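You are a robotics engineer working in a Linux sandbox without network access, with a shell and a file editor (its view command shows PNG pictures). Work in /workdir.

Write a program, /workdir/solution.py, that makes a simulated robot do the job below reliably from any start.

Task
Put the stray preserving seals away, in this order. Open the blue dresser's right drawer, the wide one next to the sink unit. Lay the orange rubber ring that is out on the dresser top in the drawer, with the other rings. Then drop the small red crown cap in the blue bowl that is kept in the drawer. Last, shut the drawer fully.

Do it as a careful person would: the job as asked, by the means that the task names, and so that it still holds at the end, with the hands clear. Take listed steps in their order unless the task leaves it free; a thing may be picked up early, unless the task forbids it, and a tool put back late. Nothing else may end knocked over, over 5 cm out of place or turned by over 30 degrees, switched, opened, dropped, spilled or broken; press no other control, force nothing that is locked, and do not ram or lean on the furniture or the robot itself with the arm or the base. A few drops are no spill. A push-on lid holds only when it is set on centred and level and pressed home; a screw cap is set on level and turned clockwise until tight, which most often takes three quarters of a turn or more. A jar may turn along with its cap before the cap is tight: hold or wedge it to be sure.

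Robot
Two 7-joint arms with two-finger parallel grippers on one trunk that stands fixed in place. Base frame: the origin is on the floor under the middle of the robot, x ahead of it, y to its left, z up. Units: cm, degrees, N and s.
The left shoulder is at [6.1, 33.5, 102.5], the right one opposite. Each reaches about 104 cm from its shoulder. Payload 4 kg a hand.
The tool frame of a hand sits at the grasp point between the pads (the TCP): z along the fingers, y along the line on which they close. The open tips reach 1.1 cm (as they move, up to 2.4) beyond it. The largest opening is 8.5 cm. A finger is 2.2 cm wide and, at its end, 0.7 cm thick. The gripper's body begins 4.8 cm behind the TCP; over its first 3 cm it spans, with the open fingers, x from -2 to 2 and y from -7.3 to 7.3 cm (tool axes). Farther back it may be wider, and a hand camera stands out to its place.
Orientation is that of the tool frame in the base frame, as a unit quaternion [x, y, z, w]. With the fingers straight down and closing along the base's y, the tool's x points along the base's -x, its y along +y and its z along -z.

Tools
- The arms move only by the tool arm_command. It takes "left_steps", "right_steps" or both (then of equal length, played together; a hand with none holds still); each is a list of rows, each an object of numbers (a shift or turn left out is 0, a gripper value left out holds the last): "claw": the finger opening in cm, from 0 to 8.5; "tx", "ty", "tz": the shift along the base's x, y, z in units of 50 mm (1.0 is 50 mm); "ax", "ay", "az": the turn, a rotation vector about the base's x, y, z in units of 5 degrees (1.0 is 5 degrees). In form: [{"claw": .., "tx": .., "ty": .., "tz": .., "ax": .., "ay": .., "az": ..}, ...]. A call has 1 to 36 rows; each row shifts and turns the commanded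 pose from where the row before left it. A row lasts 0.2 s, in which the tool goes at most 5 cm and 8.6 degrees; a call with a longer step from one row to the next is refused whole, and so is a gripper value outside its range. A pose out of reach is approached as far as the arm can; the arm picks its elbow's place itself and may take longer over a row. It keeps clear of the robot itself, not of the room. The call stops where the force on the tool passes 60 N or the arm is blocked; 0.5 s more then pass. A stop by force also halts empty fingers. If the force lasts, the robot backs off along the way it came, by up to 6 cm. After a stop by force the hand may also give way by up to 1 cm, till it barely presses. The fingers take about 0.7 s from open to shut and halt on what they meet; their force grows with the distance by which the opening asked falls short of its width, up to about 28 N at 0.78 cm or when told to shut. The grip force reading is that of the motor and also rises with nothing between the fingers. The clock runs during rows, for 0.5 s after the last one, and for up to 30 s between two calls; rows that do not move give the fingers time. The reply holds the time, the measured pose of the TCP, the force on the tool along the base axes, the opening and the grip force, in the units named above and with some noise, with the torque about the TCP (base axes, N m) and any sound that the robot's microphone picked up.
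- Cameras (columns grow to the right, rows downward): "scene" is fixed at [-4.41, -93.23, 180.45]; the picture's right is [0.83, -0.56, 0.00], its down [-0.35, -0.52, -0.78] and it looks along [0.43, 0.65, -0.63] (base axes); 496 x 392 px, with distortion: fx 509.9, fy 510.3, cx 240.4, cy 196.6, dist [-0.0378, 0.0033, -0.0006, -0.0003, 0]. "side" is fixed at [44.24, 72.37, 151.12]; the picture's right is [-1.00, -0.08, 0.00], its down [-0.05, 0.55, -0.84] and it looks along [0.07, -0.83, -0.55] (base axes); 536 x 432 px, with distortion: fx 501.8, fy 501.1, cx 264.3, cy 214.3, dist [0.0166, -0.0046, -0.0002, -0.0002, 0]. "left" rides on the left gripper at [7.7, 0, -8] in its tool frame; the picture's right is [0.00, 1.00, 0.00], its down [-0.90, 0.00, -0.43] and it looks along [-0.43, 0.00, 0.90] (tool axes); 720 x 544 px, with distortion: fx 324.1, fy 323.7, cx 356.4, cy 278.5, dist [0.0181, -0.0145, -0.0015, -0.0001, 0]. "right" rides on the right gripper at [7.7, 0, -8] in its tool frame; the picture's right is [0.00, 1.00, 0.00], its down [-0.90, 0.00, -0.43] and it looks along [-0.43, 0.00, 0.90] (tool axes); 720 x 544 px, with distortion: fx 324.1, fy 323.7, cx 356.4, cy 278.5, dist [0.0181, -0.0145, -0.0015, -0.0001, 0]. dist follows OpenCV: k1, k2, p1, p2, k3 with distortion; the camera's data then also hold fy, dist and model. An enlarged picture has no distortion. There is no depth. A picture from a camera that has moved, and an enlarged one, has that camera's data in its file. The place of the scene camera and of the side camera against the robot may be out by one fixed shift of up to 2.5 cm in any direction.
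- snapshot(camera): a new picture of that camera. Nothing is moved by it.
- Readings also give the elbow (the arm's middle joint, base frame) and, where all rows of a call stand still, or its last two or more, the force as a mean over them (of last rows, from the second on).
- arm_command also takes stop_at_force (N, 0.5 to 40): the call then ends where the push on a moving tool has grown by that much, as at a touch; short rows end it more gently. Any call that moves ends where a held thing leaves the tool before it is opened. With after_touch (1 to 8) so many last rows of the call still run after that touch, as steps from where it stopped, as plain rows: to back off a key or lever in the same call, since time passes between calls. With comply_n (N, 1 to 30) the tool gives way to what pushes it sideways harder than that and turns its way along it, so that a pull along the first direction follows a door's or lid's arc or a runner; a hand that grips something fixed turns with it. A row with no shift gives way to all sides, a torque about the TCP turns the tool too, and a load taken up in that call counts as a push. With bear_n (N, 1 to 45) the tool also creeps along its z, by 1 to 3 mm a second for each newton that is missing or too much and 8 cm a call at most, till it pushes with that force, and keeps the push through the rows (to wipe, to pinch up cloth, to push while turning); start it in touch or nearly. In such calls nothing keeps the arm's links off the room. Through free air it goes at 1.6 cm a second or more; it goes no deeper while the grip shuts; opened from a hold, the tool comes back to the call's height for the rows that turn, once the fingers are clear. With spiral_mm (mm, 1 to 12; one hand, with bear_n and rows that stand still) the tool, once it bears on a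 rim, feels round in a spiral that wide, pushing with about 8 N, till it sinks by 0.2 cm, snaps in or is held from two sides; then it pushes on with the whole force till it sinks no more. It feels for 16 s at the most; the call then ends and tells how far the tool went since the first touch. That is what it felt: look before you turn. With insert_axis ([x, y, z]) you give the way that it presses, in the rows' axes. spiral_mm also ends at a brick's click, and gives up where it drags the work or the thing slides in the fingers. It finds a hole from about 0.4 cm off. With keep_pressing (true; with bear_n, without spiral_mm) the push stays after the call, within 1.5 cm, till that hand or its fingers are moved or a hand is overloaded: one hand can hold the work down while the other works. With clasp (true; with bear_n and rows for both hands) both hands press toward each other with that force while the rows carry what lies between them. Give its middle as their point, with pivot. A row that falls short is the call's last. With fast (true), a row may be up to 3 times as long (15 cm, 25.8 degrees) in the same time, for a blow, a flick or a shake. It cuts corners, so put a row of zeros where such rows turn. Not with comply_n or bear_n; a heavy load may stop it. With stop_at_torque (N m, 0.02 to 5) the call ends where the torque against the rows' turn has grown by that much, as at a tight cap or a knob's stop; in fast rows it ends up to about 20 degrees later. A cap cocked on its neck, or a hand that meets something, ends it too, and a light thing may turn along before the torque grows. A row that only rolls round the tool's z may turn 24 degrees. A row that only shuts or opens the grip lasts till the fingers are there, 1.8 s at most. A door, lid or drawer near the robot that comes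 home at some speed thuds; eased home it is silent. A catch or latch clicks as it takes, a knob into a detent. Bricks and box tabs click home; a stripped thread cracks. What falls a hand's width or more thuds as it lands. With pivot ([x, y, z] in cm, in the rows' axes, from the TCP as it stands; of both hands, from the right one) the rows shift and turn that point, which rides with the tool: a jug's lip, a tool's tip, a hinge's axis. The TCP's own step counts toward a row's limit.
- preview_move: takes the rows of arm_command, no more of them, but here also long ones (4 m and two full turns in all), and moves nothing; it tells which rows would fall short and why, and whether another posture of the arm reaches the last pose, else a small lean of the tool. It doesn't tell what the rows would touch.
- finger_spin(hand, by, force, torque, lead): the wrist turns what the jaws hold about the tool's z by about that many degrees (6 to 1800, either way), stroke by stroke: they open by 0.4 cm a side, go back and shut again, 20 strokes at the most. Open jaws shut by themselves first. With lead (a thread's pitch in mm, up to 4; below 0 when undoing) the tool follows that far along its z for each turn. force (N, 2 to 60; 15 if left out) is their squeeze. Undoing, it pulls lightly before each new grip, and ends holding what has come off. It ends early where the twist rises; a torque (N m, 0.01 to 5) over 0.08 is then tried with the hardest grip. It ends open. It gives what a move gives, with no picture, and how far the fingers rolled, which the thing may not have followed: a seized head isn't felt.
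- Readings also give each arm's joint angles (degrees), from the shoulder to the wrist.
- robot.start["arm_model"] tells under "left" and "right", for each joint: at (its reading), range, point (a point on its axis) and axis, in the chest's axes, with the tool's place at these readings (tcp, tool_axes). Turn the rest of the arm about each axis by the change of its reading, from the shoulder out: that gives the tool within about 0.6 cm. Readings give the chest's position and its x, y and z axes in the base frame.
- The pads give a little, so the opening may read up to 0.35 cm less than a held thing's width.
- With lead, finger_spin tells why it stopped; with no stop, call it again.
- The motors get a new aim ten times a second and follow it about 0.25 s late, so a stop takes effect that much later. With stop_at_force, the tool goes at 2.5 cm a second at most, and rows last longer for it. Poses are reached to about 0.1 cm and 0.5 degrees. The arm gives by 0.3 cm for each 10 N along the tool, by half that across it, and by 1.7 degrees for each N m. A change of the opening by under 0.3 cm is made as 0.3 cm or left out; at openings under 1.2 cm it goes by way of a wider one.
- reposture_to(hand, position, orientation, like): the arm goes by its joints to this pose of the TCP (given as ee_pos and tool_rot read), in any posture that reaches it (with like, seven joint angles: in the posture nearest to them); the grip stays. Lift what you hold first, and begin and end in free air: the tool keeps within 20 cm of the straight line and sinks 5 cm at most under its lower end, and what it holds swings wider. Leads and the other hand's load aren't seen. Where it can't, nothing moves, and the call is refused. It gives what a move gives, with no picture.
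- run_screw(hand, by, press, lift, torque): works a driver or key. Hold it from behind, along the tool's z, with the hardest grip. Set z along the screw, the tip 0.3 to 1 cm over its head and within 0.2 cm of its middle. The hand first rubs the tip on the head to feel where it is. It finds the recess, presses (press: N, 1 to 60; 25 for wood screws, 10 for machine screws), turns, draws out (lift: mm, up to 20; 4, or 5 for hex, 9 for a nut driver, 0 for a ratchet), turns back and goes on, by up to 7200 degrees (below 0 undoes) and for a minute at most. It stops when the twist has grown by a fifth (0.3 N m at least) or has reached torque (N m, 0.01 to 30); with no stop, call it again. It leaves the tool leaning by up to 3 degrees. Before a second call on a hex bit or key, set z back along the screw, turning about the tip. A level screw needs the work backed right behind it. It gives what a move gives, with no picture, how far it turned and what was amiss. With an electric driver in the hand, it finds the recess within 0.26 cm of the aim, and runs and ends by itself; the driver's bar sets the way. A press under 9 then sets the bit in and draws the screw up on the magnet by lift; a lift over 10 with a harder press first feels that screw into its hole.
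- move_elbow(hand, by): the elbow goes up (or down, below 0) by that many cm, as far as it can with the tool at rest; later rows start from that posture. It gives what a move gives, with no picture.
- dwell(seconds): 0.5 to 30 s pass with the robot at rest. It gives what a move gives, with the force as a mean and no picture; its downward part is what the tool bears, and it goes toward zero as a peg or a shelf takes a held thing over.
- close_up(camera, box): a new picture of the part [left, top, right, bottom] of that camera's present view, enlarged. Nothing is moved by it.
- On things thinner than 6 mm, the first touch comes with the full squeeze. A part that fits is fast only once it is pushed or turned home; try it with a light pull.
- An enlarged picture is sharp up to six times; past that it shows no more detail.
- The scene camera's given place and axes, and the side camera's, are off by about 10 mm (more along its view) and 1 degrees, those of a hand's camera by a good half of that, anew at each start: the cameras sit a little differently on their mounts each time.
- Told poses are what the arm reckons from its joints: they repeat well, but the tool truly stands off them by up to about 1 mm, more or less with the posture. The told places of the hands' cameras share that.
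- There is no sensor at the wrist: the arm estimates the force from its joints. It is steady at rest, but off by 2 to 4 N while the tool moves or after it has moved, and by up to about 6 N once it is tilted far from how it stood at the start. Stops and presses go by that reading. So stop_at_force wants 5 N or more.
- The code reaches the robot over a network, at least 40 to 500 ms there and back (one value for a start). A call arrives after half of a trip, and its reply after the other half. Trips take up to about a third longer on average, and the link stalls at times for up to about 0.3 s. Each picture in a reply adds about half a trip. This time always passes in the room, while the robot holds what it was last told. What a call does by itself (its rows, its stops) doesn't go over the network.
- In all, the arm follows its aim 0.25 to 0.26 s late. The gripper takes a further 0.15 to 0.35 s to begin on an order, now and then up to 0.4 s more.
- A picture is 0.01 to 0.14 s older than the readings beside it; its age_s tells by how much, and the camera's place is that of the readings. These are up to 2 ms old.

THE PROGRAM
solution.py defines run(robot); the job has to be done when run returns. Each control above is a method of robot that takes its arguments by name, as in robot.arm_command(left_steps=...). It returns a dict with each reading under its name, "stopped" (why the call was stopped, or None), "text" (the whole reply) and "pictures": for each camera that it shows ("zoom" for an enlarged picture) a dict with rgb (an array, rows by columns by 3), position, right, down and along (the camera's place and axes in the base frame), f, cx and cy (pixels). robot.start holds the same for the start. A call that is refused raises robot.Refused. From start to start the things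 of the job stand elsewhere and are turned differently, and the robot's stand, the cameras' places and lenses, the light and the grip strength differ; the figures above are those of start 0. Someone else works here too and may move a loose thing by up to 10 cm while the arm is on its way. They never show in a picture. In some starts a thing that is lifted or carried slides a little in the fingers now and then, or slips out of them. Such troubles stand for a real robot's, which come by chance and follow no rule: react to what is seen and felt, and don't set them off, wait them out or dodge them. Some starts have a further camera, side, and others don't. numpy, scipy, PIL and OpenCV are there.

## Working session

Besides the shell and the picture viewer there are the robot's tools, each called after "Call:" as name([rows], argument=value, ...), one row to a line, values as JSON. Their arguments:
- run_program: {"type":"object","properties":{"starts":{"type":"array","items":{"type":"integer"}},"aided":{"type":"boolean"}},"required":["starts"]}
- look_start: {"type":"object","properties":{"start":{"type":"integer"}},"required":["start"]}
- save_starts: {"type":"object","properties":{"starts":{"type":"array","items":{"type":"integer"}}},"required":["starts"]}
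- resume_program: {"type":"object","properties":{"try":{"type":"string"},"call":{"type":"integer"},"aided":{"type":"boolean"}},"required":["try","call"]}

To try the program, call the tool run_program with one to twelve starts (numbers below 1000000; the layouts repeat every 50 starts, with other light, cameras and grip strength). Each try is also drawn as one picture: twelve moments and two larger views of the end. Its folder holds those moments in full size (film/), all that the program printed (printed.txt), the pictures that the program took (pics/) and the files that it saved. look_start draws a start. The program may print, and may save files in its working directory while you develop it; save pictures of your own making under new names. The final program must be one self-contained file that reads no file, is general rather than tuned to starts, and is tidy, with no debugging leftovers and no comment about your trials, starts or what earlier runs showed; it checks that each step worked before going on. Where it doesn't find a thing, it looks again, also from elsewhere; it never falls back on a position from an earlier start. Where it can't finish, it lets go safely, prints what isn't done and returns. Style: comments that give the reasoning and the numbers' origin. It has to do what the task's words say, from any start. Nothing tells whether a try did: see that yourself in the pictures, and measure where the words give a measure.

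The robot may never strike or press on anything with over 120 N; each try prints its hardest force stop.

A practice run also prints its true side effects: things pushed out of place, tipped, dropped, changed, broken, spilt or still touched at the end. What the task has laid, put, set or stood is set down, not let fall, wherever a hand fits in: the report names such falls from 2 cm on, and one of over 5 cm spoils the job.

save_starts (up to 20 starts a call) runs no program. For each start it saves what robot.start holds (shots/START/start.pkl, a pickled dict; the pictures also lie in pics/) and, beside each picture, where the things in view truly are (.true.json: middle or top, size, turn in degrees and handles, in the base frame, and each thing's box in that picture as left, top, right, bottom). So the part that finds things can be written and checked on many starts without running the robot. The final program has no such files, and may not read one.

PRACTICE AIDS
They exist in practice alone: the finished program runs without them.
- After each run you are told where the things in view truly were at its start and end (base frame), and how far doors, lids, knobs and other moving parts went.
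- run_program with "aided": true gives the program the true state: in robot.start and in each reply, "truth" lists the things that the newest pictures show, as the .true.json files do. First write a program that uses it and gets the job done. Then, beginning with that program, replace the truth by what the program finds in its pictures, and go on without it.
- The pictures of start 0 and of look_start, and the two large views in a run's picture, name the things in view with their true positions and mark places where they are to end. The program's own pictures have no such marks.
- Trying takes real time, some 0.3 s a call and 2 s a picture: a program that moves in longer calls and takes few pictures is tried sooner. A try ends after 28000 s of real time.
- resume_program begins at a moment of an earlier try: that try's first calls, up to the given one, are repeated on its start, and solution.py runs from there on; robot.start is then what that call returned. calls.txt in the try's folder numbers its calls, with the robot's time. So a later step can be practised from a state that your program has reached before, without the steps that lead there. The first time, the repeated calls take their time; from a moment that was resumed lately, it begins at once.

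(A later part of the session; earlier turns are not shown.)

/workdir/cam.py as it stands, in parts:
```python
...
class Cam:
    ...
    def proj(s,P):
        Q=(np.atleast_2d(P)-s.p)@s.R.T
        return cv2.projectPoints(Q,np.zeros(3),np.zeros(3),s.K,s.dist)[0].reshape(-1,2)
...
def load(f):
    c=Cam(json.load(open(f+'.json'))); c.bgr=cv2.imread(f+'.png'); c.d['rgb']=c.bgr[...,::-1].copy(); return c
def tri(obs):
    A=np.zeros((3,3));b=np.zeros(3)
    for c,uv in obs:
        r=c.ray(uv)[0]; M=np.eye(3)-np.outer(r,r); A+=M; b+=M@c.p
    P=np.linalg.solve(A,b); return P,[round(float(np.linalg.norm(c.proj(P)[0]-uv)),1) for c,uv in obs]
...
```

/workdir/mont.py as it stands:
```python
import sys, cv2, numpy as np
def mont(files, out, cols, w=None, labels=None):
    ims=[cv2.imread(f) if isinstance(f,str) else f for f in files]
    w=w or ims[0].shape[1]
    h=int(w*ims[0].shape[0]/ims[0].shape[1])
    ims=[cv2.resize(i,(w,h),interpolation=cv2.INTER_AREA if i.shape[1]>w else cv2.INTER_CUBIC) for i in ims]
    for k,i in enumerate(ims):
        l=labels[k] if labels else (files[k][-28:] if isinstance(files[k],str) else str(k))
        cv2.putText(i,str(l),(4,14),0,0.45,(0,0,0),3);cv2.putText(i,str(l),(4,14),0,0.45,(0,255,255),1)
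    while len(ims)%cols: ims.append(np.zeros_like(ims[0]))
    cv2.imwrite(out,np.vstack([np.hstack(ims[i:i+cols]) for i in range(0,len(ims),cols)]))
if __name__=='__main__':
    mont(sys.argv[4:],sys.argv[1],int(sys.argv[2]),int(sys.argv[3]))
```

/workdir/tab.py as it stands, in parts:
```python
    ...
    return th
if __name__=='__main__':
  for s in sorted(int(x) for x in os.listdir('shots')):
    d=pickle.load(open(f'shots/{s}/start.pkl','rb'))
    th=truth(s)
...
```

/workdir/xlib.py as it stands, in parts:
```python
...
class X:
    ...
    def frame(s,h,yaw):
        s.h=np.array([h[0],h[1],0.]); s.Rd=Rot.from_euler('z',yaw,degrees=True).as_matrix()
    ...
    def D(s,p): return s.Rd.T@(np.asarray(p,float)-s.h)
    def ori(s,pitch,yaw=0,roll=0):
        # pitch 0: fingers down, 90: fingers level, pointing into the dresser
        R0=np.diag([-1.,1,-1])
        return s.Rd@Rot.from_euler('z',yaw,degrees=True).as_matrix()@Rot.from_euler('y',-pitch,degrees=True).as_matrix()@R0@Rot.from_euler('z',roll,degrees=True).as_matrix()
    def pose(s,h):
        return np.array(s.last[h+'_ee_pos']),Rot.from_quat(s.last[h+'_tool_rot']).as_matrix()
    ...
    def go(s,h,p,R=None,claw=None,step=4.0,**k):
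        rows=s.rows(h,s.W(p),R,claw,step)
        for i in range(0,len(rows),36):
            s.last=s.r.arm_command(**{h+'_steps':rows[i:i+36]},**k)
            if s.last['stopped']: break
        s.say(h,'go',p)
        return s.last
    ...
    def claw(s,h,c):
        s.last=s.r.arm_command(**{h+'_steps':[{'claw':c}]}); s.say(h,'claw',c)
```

```bash
cd /workdir; grep -v '^[lrct]' runs/006_start2/printed.txt | head -5 | cut -c1-300;  grep '^go' runs/006_start2/printed.txt | head -5 | cut -c1-250; grep -A25 'time:' runs/006_start2/printed.txt | grep -v '^left' | cut -c1-200 | head -14; cat > ex3.py <<'E'
def run(robot):
    x=X(robot); x.frame([73,0.85],0)
    p=x.D(x.pose('right')[0]); R=x.pose('right')[1]
    p[0]-=9
    x.go('right',p,R,step=1.5)
    x.claw('right',3.5)
    p[0]-=2
    x.go('right',p,R)
    robot.snapshot(camera='scene')
    r=robot.snapshot(camera='side')
    x.go('left',[-20,15,112],x.ori(0,0,-90))
    x.go('left',[-16,0,108],x.ori(15,0,-180))
    r=robot.snapshot(camera='left')
    for t in r['truth']: print(t)
    x.go('left',[-16,10,100],x.ori(25,0,-180))
    r=robot.snapshot(camera='left')
    x.go('left',[-16,-5,95],x.ori(25,0,-180))
    r=robot.snapshot(camera='left')
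    x.go('left',[-16,0,110],x.ori(50,0,-180))
    r=robot.snapshot(camera='left')
E
cat xlib.py ex3.py > solution.py
```

```text
go [-20, -12, 100] t 3.1 at [-20.05 -12.    99.94] F [-1.7  0.4  1.4] open 4.03 0.1 q [44.1, 14.0, 4.0, 118.9, 70.3, 28.0, 35.6] stop None []
go [-10, -12, 80] t 7.2 at [ -9.97 -11.93  80.03] F [-1.8 -0.3 -1.5] open 4.03 0.0 q [28.4, 72.3, 7.6, 125.6, 175.1, 97.0, -99.1] stop None []
go [-6, -12, 71.8] t 8.4 at [ -5.97 -12.08  71.83] F [-1.7 -0.9 -1.2] open 4.03 0.1 q [34.8, 92.5, 17.3, 105.1, 164.7, 102.7, -111.0] stop None []
go [0, -12, 71.8] t 12.6 at [ -3.22 -11.91  71.83] F [-2.1 -0.8 -2.1] open 0.0 16.0 q [40.8, 94.4, 27.0, 101.3, 159.4, 95.1, -120.5] stop stopped in row 8 (right hand): the force on the tool changed by as much as was asked; the commanded pose now lies on the row's line, as far along as the tool got 
stopped in row 8 (right hand): the force on the tool changed by as much as was asked; the commanded pose now lies on the row's line, as far along as the tool got
go [-20, -12, 100] t 3.1 at [-20.05 -12.    99.94] F [-1.7  0.4  1.4] open 4.03 0.1 q [44.1, 14.0, 4.0, 118.9, 70.3, 28.0, 35.6] stop None []
go [-10, -12, 80] t 7.2 at [ -9.97 -11.93  80.03] F [-1.8 -0.3 -1.5] open 4.03 0.0 q [28.4, 72.3, 7.6, 125.6, 175.1, 97.0, -99.1] stop None []
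go [-6, -12, 71.8] t 8.4 at [ -5.97 -12.08  71.83] F [-1.7 -0.9 -1.2] open 4.03 0.1 q [34.8, 92.5, 17.3, 105.1, 164.7, 102.7, -111.0] stop None []
go [0, -12, 71.8] t 12.6 at [ -3.22 -11.91  71.83] F [-2.1 -0.8 -2.1] open 0.0 16.0 q [40.8, 94.4, 27.0, 101.3, 159.4, 95.1, -120.5] stop stopped in row 8 (right hand): the force on the tool changed by as much as was asked; the commanded pose now lie
go [-5, -12, 76] t 13.7 at [ -5.   -12.    76.05] F [-1.3  0.3 -2.1] open 0.0 15.9 q [42.0, 89.1, 27.3, 109.6, 160.9, 97.7, -122.0] stop None []
time: 12.6
right_ee_pos: [69.78, -11.11, 71.83]
right_tool_rot: [0.404, 0.58, 0.579, 0.407]
right_wrist_force: [-2.1, -0.8, -2.1]
right_wrist_torque: [0.32, -0.48, 0.0]
right_opening: 0.0
right_gripper_force: 16.0
right_joint angles: [40.8, 94.4, 27.0, 101.3, 159.4, 95.1, -120.5]
right_elbow: [38.11, -6.09, 99.0]
right joints allow a turn about the tool's z of: [70.0, -140.0]
chest position: [-0.01, 0.03, 102.46]
chest axes: [[1.0, 0.0, 0.0], [0.0, 1.0, 0.0], [0.0, 0.0, 1.0]]
stopped in row 8 (right hand): the force on the tool changed by as much as was asked; the commanded pose now lies on the row's line, as far along as the tool got
go [-5, -12, 76] t 13.7 at [ -5.   -12.    76.05] F [-1.3  0.3 -2.1] open 0.0 15.9 q [42.0, 89.1, 27.3, 109.6, 160.9, 97.7, -122.0] stop None []
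```

Call:
resume_program(try="runs/006_start2", call=19, aided=true)

```text
start 2: the program ran to its end; ended at 48 s after 14 calls; force stops 0; side effects: none; picture: runs/007_start2/film.png
truly, at the start (base frame, cm): dresser right drawer middle [89.5, 0.8, 75.0], slid to 0.0 (shut 0.0, open 32.2); rubber jar ring middle [93.6, 24.0, 89.3], turned 122.0 degrees; red crown cap middle [93.0, 0.6, 89.3], turned 155.0 degrees
truly, at the end (base frame, cm): dresser right drawer middle [67.6, 0.8, 75.0], slid to 21.91 (shut 0.0, open 32.2); rubber jar ring middle [93.6, 24.0, 89.3], turned 122.0 degrees; dresser right drawer top [74.4, 0.8, 73.6], turned -90.0 degrees; red crown cap middle [93.0, 0.6, 89.3], turned 155.0 degrees; kernel bowl middle [77.4, -12.6, 75.7], turned 173.0 degrees; jar spring clip middle [59.3, -9.8, 74.0], turned 24.0 degrees; jar spring clip middle [59.3, -14.1, 74.0], turned 111.0 degrees; jar spring clip middle [61.6, -13.9, 74.0], turned 129.0 degrees; jar spring clip middle [62.8, -10.2, 74.0], turned 56.0 degrees; jar spring clip middle [62.5, -17.8, 74.0], turned -1.0 degrees; jar spring clip middle [65.6, -9.9, 74.0], turned 97.0 degrees; jar spring clip middle [66.8, -14.0, 74.0], turned 27.0 degrees; jar spring clip middle [66.7, -6.8, 74.0], turned 168.0 degrees; rubber jar ring middle [66.2, 5.7, 73.9], turned -42.0 degrees; rubber jar ring middle [78.3, 3.4, 73.9], turned 128.0 degrees; rubber jar ring middle [73.6, 13.2, 73.9], turned -169.0 degrees
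truly, parts that move: dresser right drawer slides from 0 (shut) to 322 (open) mm: 0 at the start, 0 to 219.1 on the way, 219.1 at the end; dresser right door turns from 0 (shut) to 95 (open) degrees: 0 at the start, 0 to 0 on the way, -0 at the end; sink drawer slides from 0 (shut) to 334 (open) mm: 0 at the start, 0 to 0 on the way, 0 at the end; glass cleaner trigger turns from 0 (shut) to 22 (open) degrees: -0 at the start, -0 to -0 on the way, -0 at the end
xis': [-1.0, 0.0, 0.0], 'now': 21.91, 'shut_open': [0.0, 32.2]}
{'name': 'rubber jar ring', 'centre': [93.6, 24.0, 89.3], 'size': [9.3, 9.3, 0.8], 'yaw': 122.0, 'tilt': 0, 'foot_top_z': [88.9, 89.7]}
{'name': 'dresser right drawer', 'top': [74.4, 0.8, 73.6], 'size': [47.7, 37.8], 'yaw': -90.0}
{'name': 'red crown cap', 'centre': [93.0, 0.6, 89.3], 'size': [3.1, 3.1, 0.6], 'yaw': 155.0, 'tilt': 0, 'foot_top_z': [89.0, 89.6]}
{'name': 'kernel bowl', 'centre': [77.4, -12.6, 75.7], 'size': [13.0, 12.7, 4.2], 'yaw': 173.0, 'tilt': 0, 'foot_top_z': [73.6, 77.8]}
{'name': 'jar spring clip', 'centre': [59.3, -9.8, 74.0], 'size': [4.0, 1.1, 0.9], 'yaw': 24.0, 'tilt': 0, 'foot_top_z': [73.6, 74.5]}
{'name': 'jar spring clip', 'centre': [59.3, -14.1, 74.0], 'size': [4.0, 1.1, 0.9], 'yaw': 111.0, 'tilt': 0, 'foot_top_z': [73.6, 74.5]}
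{'name': 'jar spring clip', 'centre': [61.6, -13.9, 74.0], 'size': [4.0, 1.1, 0.9], 'yaw': 129.0, 'tilt': 0, 'foot_top_z': [73.6, 74.5]}
{'name': 'jar spring clip', 'centre': [62.8, -10.2, 74.0], 'size': [4.0, 1.1, 0.9], 'yaw': 56.0, 'tilt': 0, 'foot_top_z': [73.6, 74.5]}
{'name': 'jar spring clip', 'centre': [62.5, -17.8, 74.0], 'size': [4.0, 1.1, 0.9], 'yaw': -1.0, 'tilt': 0, 'foot_top_z': [73.6, 74.5]}
{'name': 'jar spring clip', 'centre': [65.6, -9.9, 74.0], 'size': [4.0, 1.1, 0.9], 'yaw': 97.0, 'tilt': 0, 'foot_top_z': [73.6, 74.5]}
{'name': 'jar spring clip', 'centre': [66.8, -14.0, 74.0], 'size': [4.0, 1.1, 0.9], 'yaw': 27.0, 'tilt': 0, 'foot_top_z': [73.6, 74.5]}
{'name': 'jar spring clip', 'centre': [66.7, -6.8, 74.0], 'size': [4.0, 1.1, 0.9], 'yaw': 168.0, 'tilt': 0, 'foot_top_z': [73.6, 74.5]}
{'name': 'rubber jar ring', 'centre': [66.2, 5.7, 73.9], 'size': [9.3, 9.3, 0.8], 'yaw': -42.0, 'tilt': 0, 'foot_top_z': [73.5, 74.3]}
{'name': 'rubber jar ring', 'centre': [78.3, 3.4, 73.9], 'size': [9.3, 9.3, 0.8], 'yaw': 128.0, 'tilt': 0, 'foot_top_z': [73.5, 74.3]}
{'name': 'rubber jar ring', 'centre': [73.6, 13.2, 73.9], 'size': [9.3, 9.3, 0.8], 'yaw': -169.0, 'tilt': 0, 'foot_top_z': [73.5, 74.3]}
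go [-16, 10, 100] t 44.2 at [-16.08  10.02  99.95] F [ 0.9 -0.9 -1.7] open 8.51 0.0 q [38.4, 21.5, 11.8, 94.4, 10.4, 42.7, -34.5] stop None []
go [-16, -5, 95] t 46.0 at [-15.91  -4.93  94.97] F [ 3.9  1.9 -1.8] open 8.51 0.1 q [51.6, 36.1, 12.9, 79.7, 12.4, 46.8, -49.5] stop None []
go [-16, 0, 110] t 47.9 at [-1.6010e+01 -3.0000e-02  1.1014e+02] F [ 1.5 -0.1 -2.3] open 8.51 0.1 q [74.5, 19.8, 34.2, 95.8, 39.7, 36.2, -71.4] stop None []
```

```bash
cd /workdir; grep -v '^{' runs/007_start2/printed.txt | cut -c1-330 | head -8; ls runs/007_start2/pics/*.png; python3 mont.py v/m1.png 3 660 $(ls runs/007_start2/pics/*.png | grep -v /000_| tail -6)
```

```text
go [-32.41 -12.    71.77] t 32.2 at [-23.42 -12.    71.77] F [1.5 0.3 5. ] open 1.22 22.1 q [68.5, 107.5, 21.1, 124.2, 126.1, 106.8, -143.8] stop None []
claw 3.5 t 34.1 at [-23.42 -12.01  71.76] F [-1.1 -1.  -0.3] open 3.49 0.0 q [68.5, 107.5, 21.1, 124.2, 126.1, 106.8, -143.8] stop None []
go [-34.41 -12.    71.77] t 35.0 at [-23.42 -12.    71.77] F [-1.1 -1.1 -0.3] open 3.49 0.1 q [68.5, 107.5, 21.1, 124.2, 126.1, 106.8, -143.8] stop None []
go [-20, 15, 112] t 39.0 at [-20.02  14.96 111.96] F [ 1.7  0.8 -2. ] open 8.51 0.0 q [14.9, 27.1, -9.7, 57.9, 4.5, 95.6, 66.8] stop None []
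go [-16, 0, 108] t 42.2 at [-1.6010e+01  2.0000e-02  1.0811e+02] F [ 1.   2.4 -2.9] open 8.51 0.1 q [41.6, 32.0, 9.2, 58.5, 4.3, 77.6, -34.9] stop None []
go [-16, 10, 100] t 44.2 at [-16.08  10.02  99.95] F [ 0.9 -0.9 -1.7] open 8.51 0.0 q [38.4, 21.5, 11.8, 94.4, 10.4, 42.7, -34.5] stop None []
go [-16, -5, 95] t 46.0 at [-15.91  -4.93  94.97] F [ 3.9  1.9 -1.8] open 8.51 0.1 q [51.6, 36.1, 12.9, 79.7, 12.4, 46.8, -49.5] stop None []
go [-16, 0, 110] t 47.9 at [-1.6010e+01 -3.0000e-02  1.1014e+02] F [ 1.5 -0.1 -2.3] open 8.51 0.1 q [74.5, 19.8, 34.2, 95.8, 39.7, 36.2, -71.4] stop None []
runs/007_start2/pics/030_scene.png
runs/007_start2/pics/031_side.png
runs/007_start2/pics/035_left.png
runs/007_start2/pics/037_left.png
runs/007_start2/pics/039_left.png
runs/007_start2/pics/042_left.png
```

View /workdir/v/m1.png

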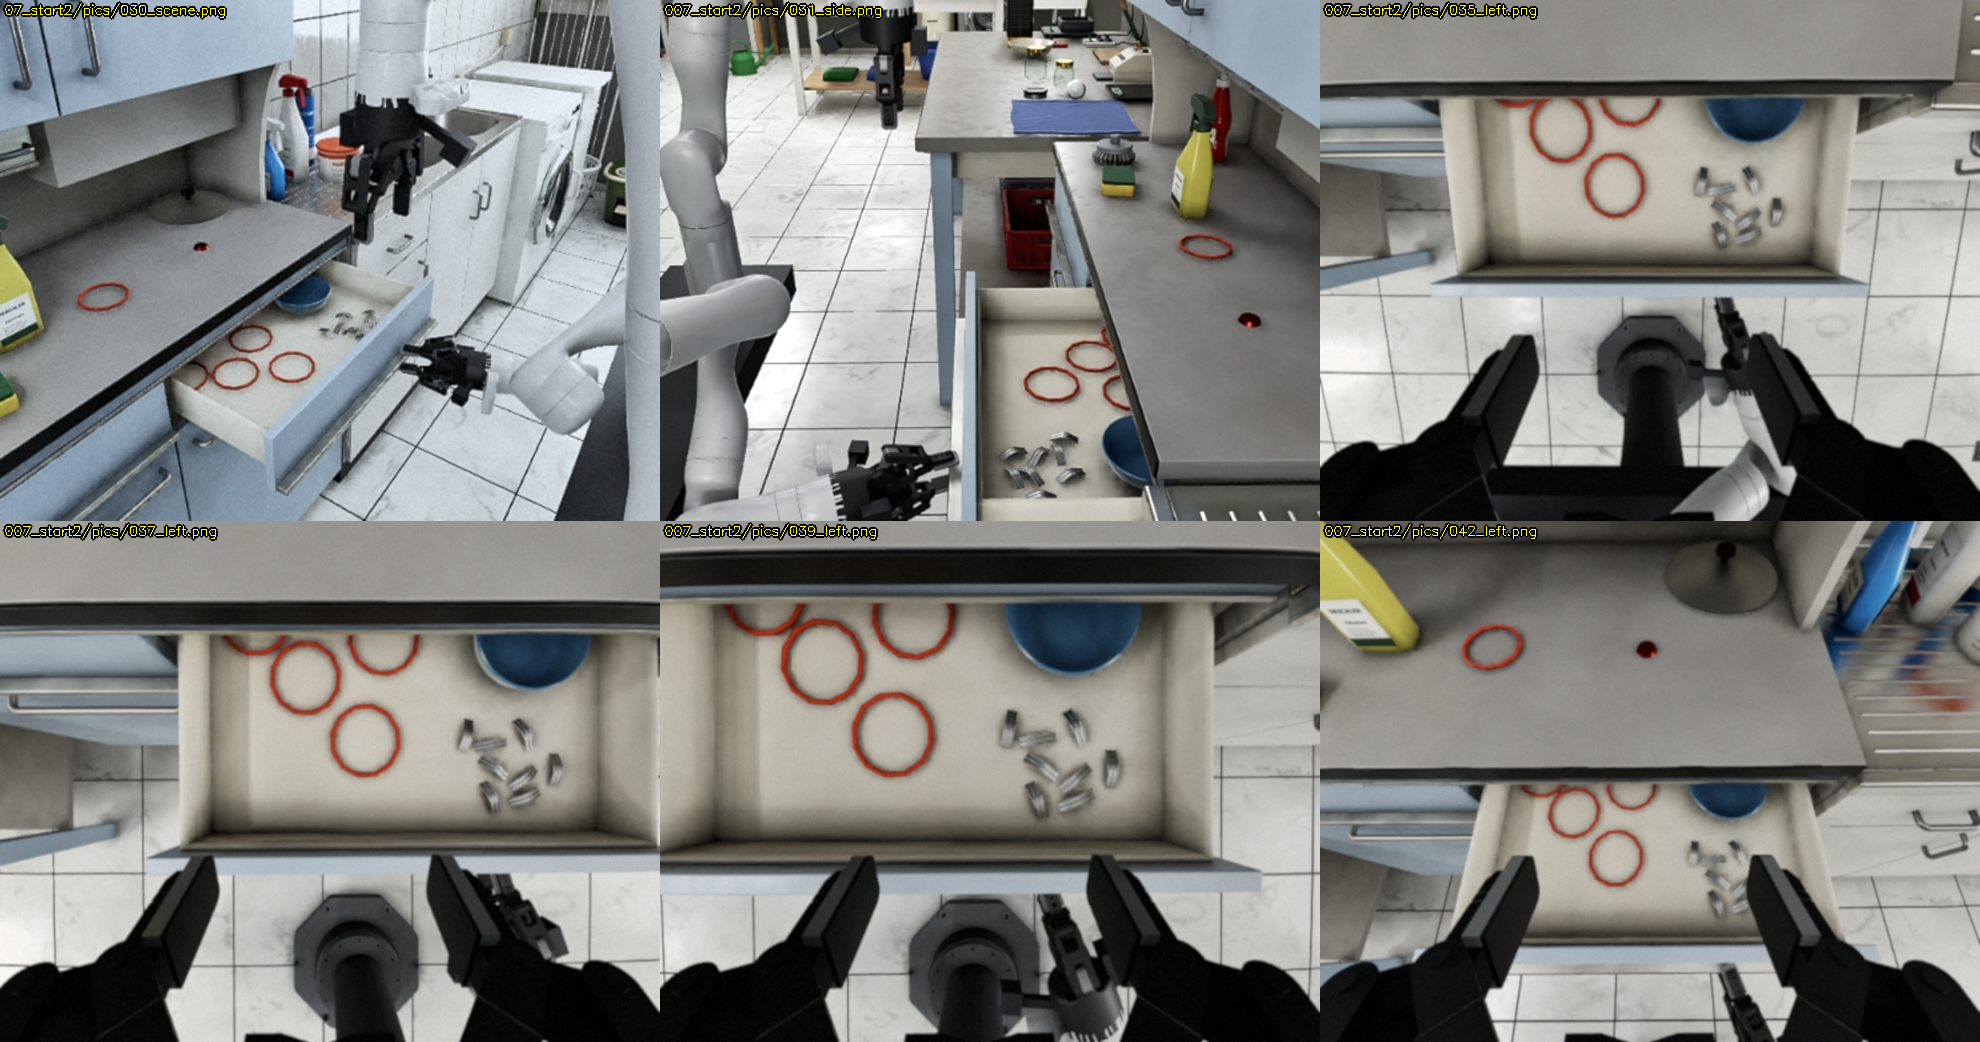

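```bash
cd /workdir; ls runs/007_start2/film; python3 -c "
import cv2
i=cv2.imread('runs/007_start2/film.png'); print(i.shape); h=i.shape[0]; cv2.imwrite('v/m1.png',i[int(h*.55):])"; cat runs/007_start2/calls.txt | tail -14
```

```text
00_0s.png
01_7s.png
02_13s.png
03_19s.png
04_24s.png
05_30s.png
06_30s.png
07_35s.png
08_35s.png
09_42s.png
10_48s.png
11_48s.png
(1000, 1280, 3)
20 32.2 s arm_command
21 34.1 s arm_command
22 35.0 s arm_command
23 35.2 s snapshot
24 35.5 s snapshot
25 39.0 s arm_command
26 42.2 s arm_command
27 42.5 s snapshot
28 44.2 s arm_command
29 44.4 s snapshot
30 46.0 s arm_command
31 46.2 s snapshot
32 47.9 s arm_command
33 48.1 s snapshot
```

View /workdir/v/m1.png

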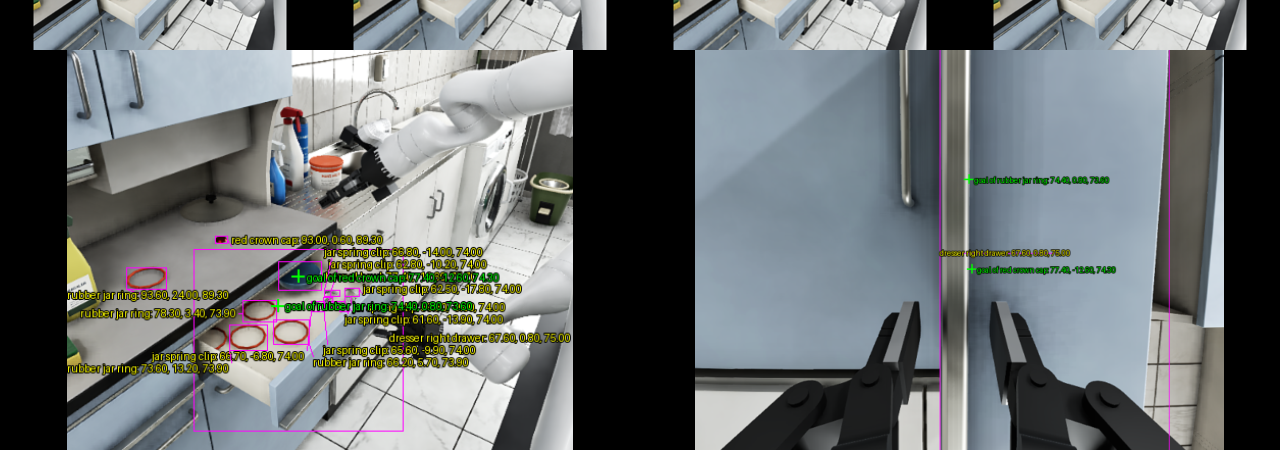

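```bash
cd /workdir; python3 - <<'E'
from cam import *
import pickle
# plate corners from montage pixels (640 px wide tiles)
def obs(s,c,x,y,w=640):
    C=load(f'shots/{s}/pics/000_{c}'); k=C.bgr.shape[1]/w; h=int(w*C.bgr.shape[0]/C.bgr.shape[1]); 
    return C,np.array([x*k,y*k])
print('front left top',tri([obs(2,'side',130,263),obs(26,'side',108,782-515),obs(20,'scene',1466-1280,222),obs(43,'scene',951-640,1178-1010),obs(48,'scene',1539-1280,1306-1010),obs(37,'side',1028-640,972-515)]))
print('front left bot',tri([obs(43,'scene',951-640,1198-1010),obs(48,'scene',1539-1280,1326-1010),obs(37,'side',1028-640,990-515),obs(2,'side',130,287)]))
print('front right top',tri([obs(13,'scene',428,241),obs(42,'scene',255,1152-1010),obs(20,'side',1756-1280,251),obs(37,'side',1165-640,752-515)]))
print('back left top',tri([obs(43,'scene',890-640,1146-1010),obs(42,'side',625,1470-1030),obs(48,'scene',1474-1280,1268-1010)]))
print('mast foot',tri([obs(42,'scene',484,1197-1010),obs(37,'side',1190-640,879-515),obs(43,'scene',723-640,1240-1010),obs(41,'side',1373-1280,886-515)]))
print('mast up',tri([obs(42,'scene',512,1012-1010),obs(42,'side',553,1130-1030)]), tri([obs(37,'side',1280-640,600-515),obs(42,'side',550,1075-1030)]))
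# side view of the hand
C=load('shots/2/pics/000_side'); d=pickle.load(open('shots/2/start.pkl','rb'))
out=[]
for s,c,h in [(2,'side','right'),(20,'scene','right'),(13,'scene','left')]:
    C=load(f'shots/{s}/pics/000_{c}'); d=pickle.load(open(f'shots/{s}/start.pkl','rb'))
    p=np.array(d[h+'_ee_pos']); 
    xs=np.arange(-12,16,.05); zs=np.arange(30,-4,-.05)
    X,Z=np.meshgrid(xs,zs); P=p+np.stack([-X,0*X,Z],-1).reshape(-1,3)
    uv=C.proj(P).reshape(*X.shape,2).astype(np.float32)
    im=cv2.remap(C.bgr,uv[...,0],uv[...,1],cv2.INTER_CUBIC)
    for x in range(-10,16,2): cv2.line(im,(int((x+12)*20),660),(int((x+12)*20),680),(0,255,255)); cv2.putText(im,str(x),(int((x+12)*20)-6,655),0,.4,(0,255,255))
    for z in range(-2,30,2): cv2.line(im,(0,int((30-z)*20)),(12,int((30-z)*20)),(0,255,255)); cv2.putText(im,str(-z),(14,int((30-z)*20)+3),0,.4,(0,255,255))
    out.append(im); print(C.p-p)
cv2.imwrite('v/m1.png',np.hstack(out))
E
```

```text
front left top (array([16.92119974, 44.63562507, 75.20576265]), [3.6, 7.5, 3.2, 4.4, 5.8, 4.8])
front left bot (array([16.6578722 , 44.7063875 , 68.52708716]), [3.0, 5.3, 5.5, 0.7])
front right top (array([ 15.73849409, -50.6175169 ,  72.46635163]), [2.8, 7.5, 8.0, 2.1])
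back left top (array([-5.60859668, 46.68498304, 71.42503137]), [4.6, 11.1, 6.3])
mast foot (array([-5.7642303 , -2.27075941, 74.98643055]), [6.2, 2.6, 7.4, 2.2])
mast up (array([ -9.98882937,  -7.6462395 , 122.98143668]), [42.8, 31.1]) (array([ -6.33711844,  -4.70036565, 147.15215776]), [7.6, 6.3])
[ 11.72 -65.69  32.26]
[ 2.000e-02 -5.387e+01  4.441e+01]
[ 3.36 67.47 26.55]
```

View /workdir/v/m1.png

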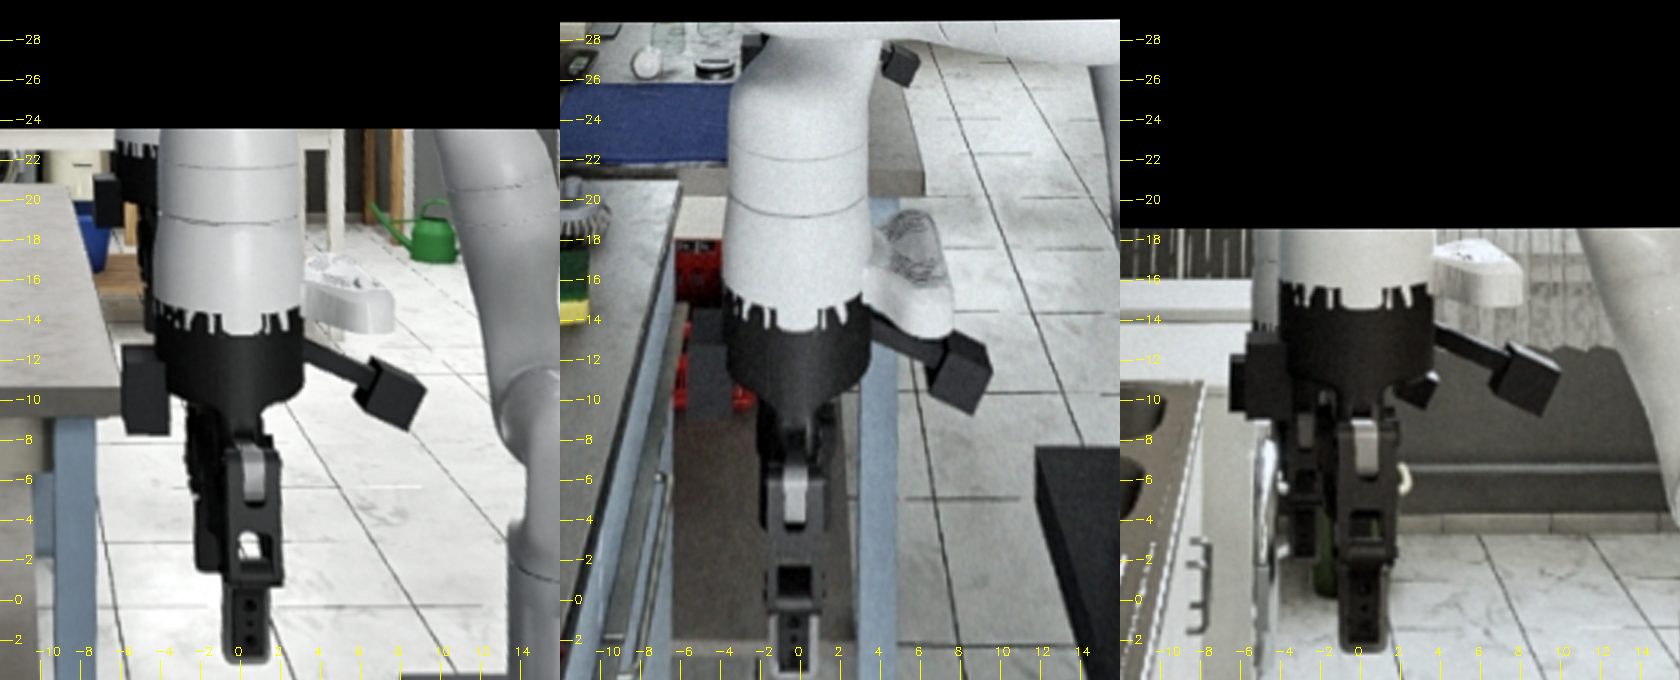

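```bash
cd /workdir; python3 - <<'E'
from cam import *
import pickle, os
ims=[];allim=[]
for s in sorted(int(x) for x in os.listdir('shots')):
    d=pickle.load(open(f'shots/{s}/start.pkl','rb'))
    for h in('left','right'):
        C=Cam(d['pictures'][h]); rgb=d['pictures'][h]['rgb']
        R=Rot.from_quat(d[h+'_tool_rot']).as_matrix(); p=np.array(d[h+'_ee_pos'])
        if s<4: print(s,h,rgb.shape,np.round(R.T@(C.p-p),2),np.round(C.R@R,3)[2],C.K[0,0],C.K[:2,2],C.dist)
        K2=np.array([[800,0,600],[0,800,20],[0,0,1.]])
        mx,my=cv2.initUndistortRectifyMap(C.K,C.dist,None,K2,(1200,620),cv2.CV_32FC1)
        im=cv2.remap(rgb[...,::-1],mx,my,cv2.INTER_CUBIC); allim.append(im)
        if s in(2,3,5) and h=='right': ims.append(im)
ims.append(np.median(allim,0).astype(np.uint8))
ims=[(255*(i/255.)**.6).astype(np.uint8) for i in ims]
from mont import mont
mont(ims,'v/m1.png',2,900)
E
```

```text
0 left (544, 720, 3) [ 7.66  0.04 -7.88] [-0.429 -0.001  0.903] 324.1 [356.4 278.5] [ 0.0181 -0.0145 -0.0015 -0.0001  0.    ]
0 right (544, 720, 3) [ 7.67  0.01 -7.95] [-0.431  0.     0.902] 324.1 [356.4 278.5] [ 0.0181 -0.0145 -0.0015 -0.0001  0.    ]
1 left (544, 720, 3) [ 7.74 -0.03 -7.82] [-0.43  -0.002  0.903] 324.1 [356.4 278.5] [ 0.0181 -0.0145 -0.0015 -0.0001  0.    ]
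1 right (544, 720, 3) [ 7.73 -0.01 -7.92] [-0.43  -0.     0.903] 324.1 [356.4 278.5] [ 0.0181 -0.0145 -0.0015 -0.0001  0.    ]
2 left (544, 720, 3) [ 7.68  0.01 -7.88] [-0.43  -0.001  0.903] 324.1 [356.4 278.5] [ 0.0181 -0.0145 -0.0015 -0.0001  0.    ]
2 right (544, 720, 3) [ 7.65  0.03 -7.94] [-0.43  -0.001  0.903] 324.1 [356.4 278.5] [ 0.0181 -0.0145 -0.0015 -0.0001  0.    ]
3 left (544, 720, 3) [ 7.65  0.   -7.86] [-0.431  0.001  0.903] 324.1 [356.4 278.5] [ 0.0181 -0.0145 -0.0015 -0.0001  0.    ]
3 right (544, 720, 3) [ 7.67  0.02 -7.94] [-0.432 -0.001  0.902] 324.1 [356.4 278.5] [ 0.0181 -0.0145 -0.0015 -0.0001  0.    ]
```

View /workdir/v/m1.png

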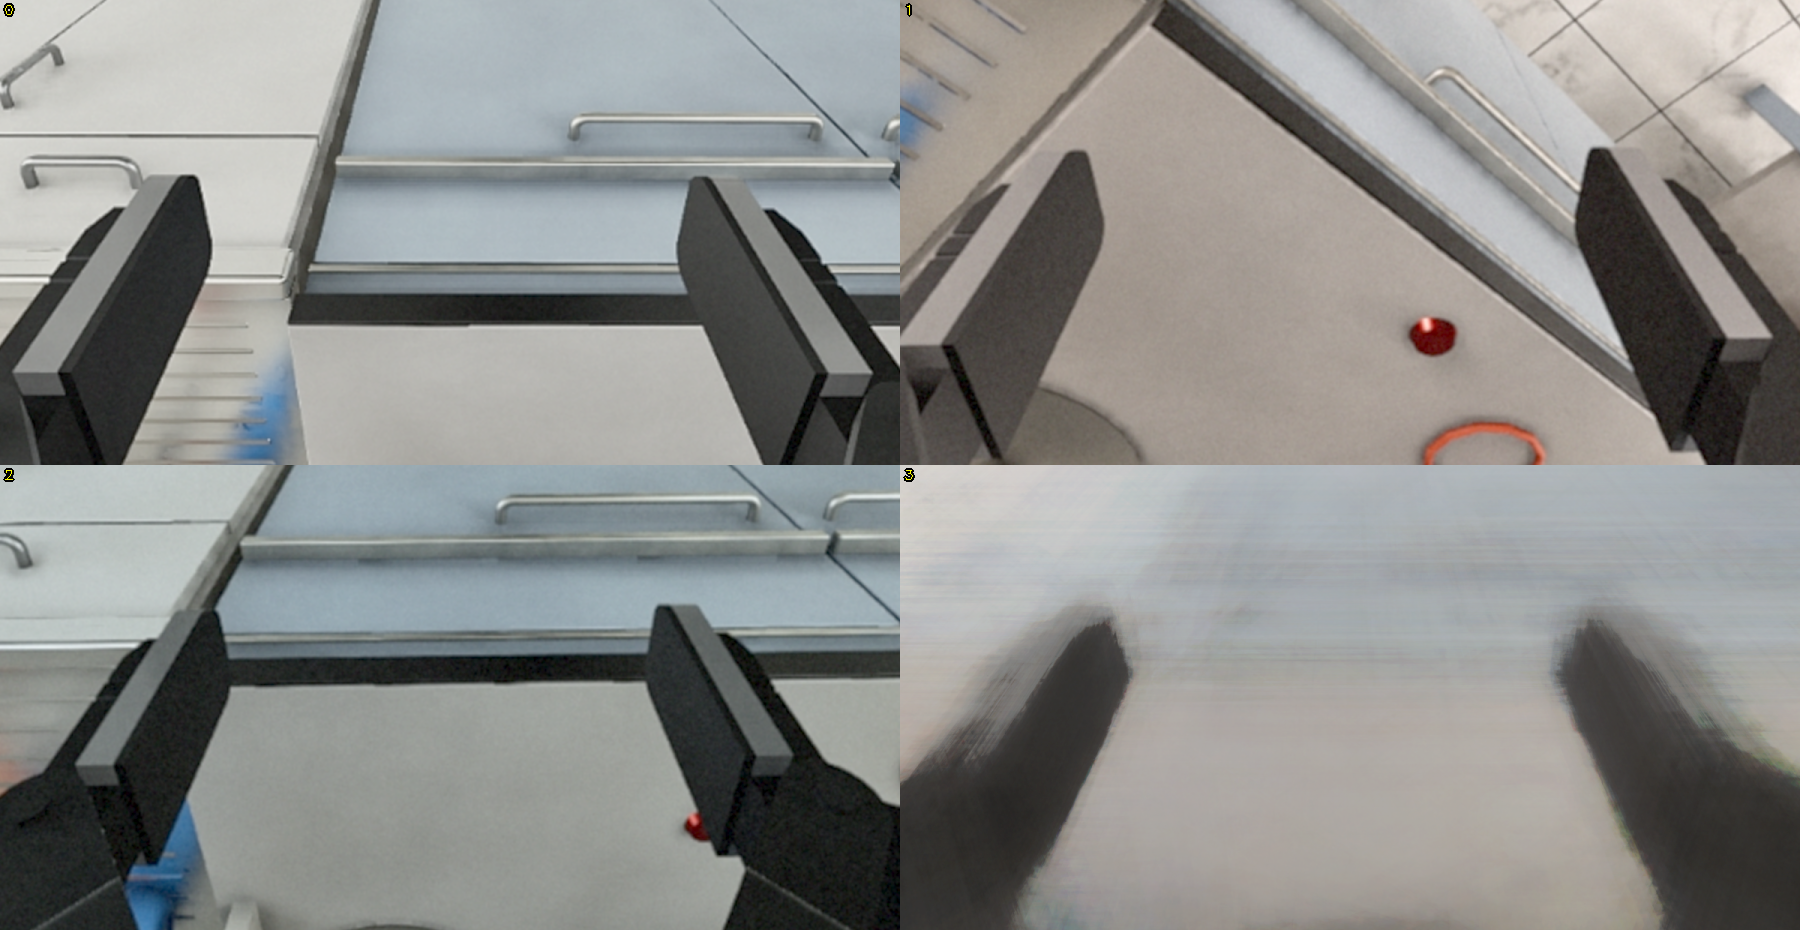

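```bash
cd /workdir; mkdir -p src; cat > src/20_camera.py <<'E'
# ----------------------------------------------------------------------------
# Cameras
# ----------------------------------------------------------------------------

def sample(image, pixels):
    """Bilinear values of an image at (..., 2) pixels; NaN outside of it."""
    rows, cols = pixels[..., 1], pixels[..., 0]
    return map_coordinates(image, [rows, cols], order=1, cval=np.nan)


class View:
    """One picture, with its camera's place in the base frame.

    `error` is the mount's error: a shift (cm) and a turn (degrees) in camera axes.
    """

    def __init__(self, picture, error=(0.0,) * 6):
        self.picture = picture
        self.rgb = np.asarray(picture["rgb"], np.float32)
        self.focal = np.array([picture["f"], picture.get("fy", picture["f"])])
        self.centre = np.array([picture["cx"], picture["cy"]])
        self.dist = np.array(picture.get("dist", np.zeros(5)), float)
        self.told_axes = np.array([picture[k] for k in ("right", "down", "along")]).T
        self.position = picture["position"] + self.told_axes @ error[:3]
        self.axes = self.told_axes @ turn(error[3:])
        # Logarithms make contrasts the same in dim and in bright light; the 12
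        # keeps the grain of near-black pixels from counting as contrast.
        self.log_rgb = np.log(cv2.GaussianBlur(self.rgb, (0, 0), 0.8) + 12)
        self.light = self.log_rgb.mean(axis=2)

    def pixels_of(self, local):
        """Pixels of points in camera axes; far off the picture for those out of sight."""
        depth = np.maximum(local[..., 2], 1e-3)
        x, y = local[..., 0] / depth, local[..., 1] / depth
        k1, k2, p1, p2, k3 = self.dist
        r2 = np.minimum(x * x + y * y, 3.0)  # the lens model folds back farther out
        gain = 1 + r2 * (k1 + r2 * (k2 + r2 * k3))
        bent = np.stack([x * gain + 2 * p1 * x * y + p2 * (r2 + 2 * x * x),
                         y * gain + 2 * p2 * x * y + p1 * (r2 + 2 * y * y)], -1)
        return np.where(r2[..., None] < 3.0, bent * self.focal + self.centre, -1e4)

    def project(self, points):
        return self.pixels_of((points - self.position) @ self.axes)


def nearest_edges(light, darker, brighter, reach):
    """Find, for model edges, the picture's edge within `reach` pixels across each.

    An edge point is given by two pixels, one just on its darker side and one just
    on its brighter side. Returns the edge pixels, the unit normals and which were found.
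    """
    middle = (darker + brighter) / 2
    normal = unit(brighter - darker)
    steps = np.arange(-reach - 1, reach + 1.1, 0.5)
    profile = sample(light, middle[:, None] + steps[:, None] * normal[:, None])
    rise = np.nan_to_num(profile[:, 4:] - profile[:, :-4], nan=0.0)  # over 2 pixels
    best = rise.argmax(axis=1)
    inner = np.clip(best, 1, rise.shape[1] - 2)
    before, peak, after = (rise[np.arange(len(rise)), inner + k] for k in (-1, 0, 1))
    between = 0.5 * (before - after) / np.minimum(before - 2 * peak + after, -1e-6)
    offset = steps[inner + 2] + 0.5 * np.clip(between, -1, 1)
    return middle + offset[:, None] * normal, normal, (best == inner) & (peak > 0.08)
E
cat > src/00_head.py <<'E'
import itertools

import cv2
import numpy as np
from scipy.ndimage import map_coordinates
from scipy.optimize import least_squares
from scipy.spatial import cKDTree
from scipy.spatial.transform import Rotation


def unit(v):
    return v / np.maximum(np.linalg.norm(v, axis=-1, keepdims=True), 1e-9)


def turn(vector):
    """Rotation matrix of a rotation vector in degrees."""
    return Rotation.from_rotvec(np.asarray(vector, float), degrees=True).as_matrix()
E
cat > cal1.py <<'E'
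exec(open('src/00_head.py').read()); exec(open('src/20_camera.py').read())
import pickle, os, json
CAM=np.array([7.7,0,-7.9]); AX=np.array([[0,1,0],[-.9026,0,-.4305],[-.4305,0,.9026]]).T
def pad_model(w=8.5,near=1.1,far=-1.1,tip=1.1,rear=-2.65):
    D=[];B=[];G=[]
    for s in(-1,1):
        y=s*w/2
        for z in np.linspace(-2.2,0.4,12):
            D.append([near-.05,y,z]);B.append([near+.05,y,z]);G.append(0)
            D.append([far+.05,y,z]);B.append([far-.05,y,z]);G.append(1)
        for x in np.linspace(-.55,.55,12):
            D.append([x,y,tip-.05]);B.append([x,y,tip+.05]);G.append(2)
        for dy in np.linspace(.2,.55,5):
            D.append([near,y+s*dy,rear-.05]);B.append([near,y+s*dy,rear+.05]);G.append(3)
    return np.array(D),np.array(B),np.array(G)
def edge_normals(v,D,B,G):
    pass
def calib(pic,p,R,show=None,**k):
    v=View(pic); D,B,G=pad_model(**k)
    T={0:[0,0,1],1:[0,0,1],2:[1,0,0],3:[0,1,0]}; T=np.array([T[g] for g in G])*.05
    loc=lambda P:(P@R.T+p-v.position)@v.axes
    d,b=loc(D),loc(B); m=(d+b)/2; t=loc((D+B)/2+T)
    def sides(e):
        f=lambda P:v.pixels_of((P-e[:3])@turn(e[3:]))
        c=f(m); tt=unit(f(t)-c); n=np.c_[-tt[:,1],tt[:,0]]; n*=np.sign(np.sum(n*(f(b)-f(d)),1))[:,None]
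        return c,n
    c,n=sides(np.zeros(6))
    g=np.arange(-1.2,1.21,.1); S=np.array(list(itertools.product(g,g,g)))
    cc=v.pixels_of(m[None]-S[:,None]); sc=np.nan_to_num(np.clip(sample(v.light,cc+2.5*n)-sample(v.light,cc-2.5*n),-.4,.4)).mean(1)
    e=np.r_[S[sc.argmax()],0,0,0]
    for reach in(5,3,2):
        c,n=sides(e); E,N,ok=nearest_edges(v.light,c-n,c+n,reach)
        f=lambda e:np.r_[np.sum((sides(e)[0]-E)*N,1)[ok],e[3:]/.5]
        r=least_squares(f,e,loss='soft_l1',f_scale=.7); e=r.x
    res=np.sum((sides(e)[0]-E)*N,1)
    if show is not None:
        im=(255*(v.rgb[...,::-1]/255)**.6).astype(np.uint8); im=cv2.resize(im,None,fx=3,fy=3,interpolation=cv2.INTER_CUBIC)
        for q in sides(e)[0]: cv2.circle(im,tuple(((q+.5)*3).astype(int)),1,(0,0,255),-1)
        show.append(im[900:1632,350:1850])
    return e,sc.max(),ok.mean(),[np.median(res[ok&(G==g)]) if (ok&(G==g)).any() else np.nan for g in range(4)]
if __name__=='__main__':
    out=[];show=[]
    for s in sorted(int(x) for x in os.listdir('shots')):
        d=pickle.load(open(f'shots/{s}/start.pkl','rb'))
        for h in('left','right'):
            R=Rotation.from_quat(d[h+'_tool_rot']).as_matrix(); p=np.array(d[h+'_ee_pos'])
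            e,sc,ok,res=calib(d['pictures'][h],p,R,show if s<2 else None)
            out.append(np.r_[e,sc,ok,res])
    out=np.array(out); np.set_printoptions(precision=2,suppress=True,linewidth=150)
    print(np.nanmean(out,0));print(np.nanstd(out,0));print(np.nanmin(out,0));print(np.nanmax(out,0))
    from mont import mont
    mont(show,'v/m1.png',2,900)
E
time python3 cal1.py
```

```text
[    -9.69   6818.93 -15337.32     -1.25      0.13     -0.04      0.35      0.86     -0.72     -1.2      -0.14      0.09]
[    99.96  69873.32 157163.26      0.69      0.55      0.45      0.04      0.13      0.25      0.39      0.09      0.12]
[   -1033.96       -0.96 -1625781.5        -2.71       -1.13       -1.65        0.21        0.09       -1.31       -2.24       -0.45       -0.61]
[     0.99 722807.37      1.38      0.54      2.59      1.07      0.39      1.        0.17      0.42      0.1       0.42]
real	0m19.324s
user	0m18.010s
sys	0m1.464s
```

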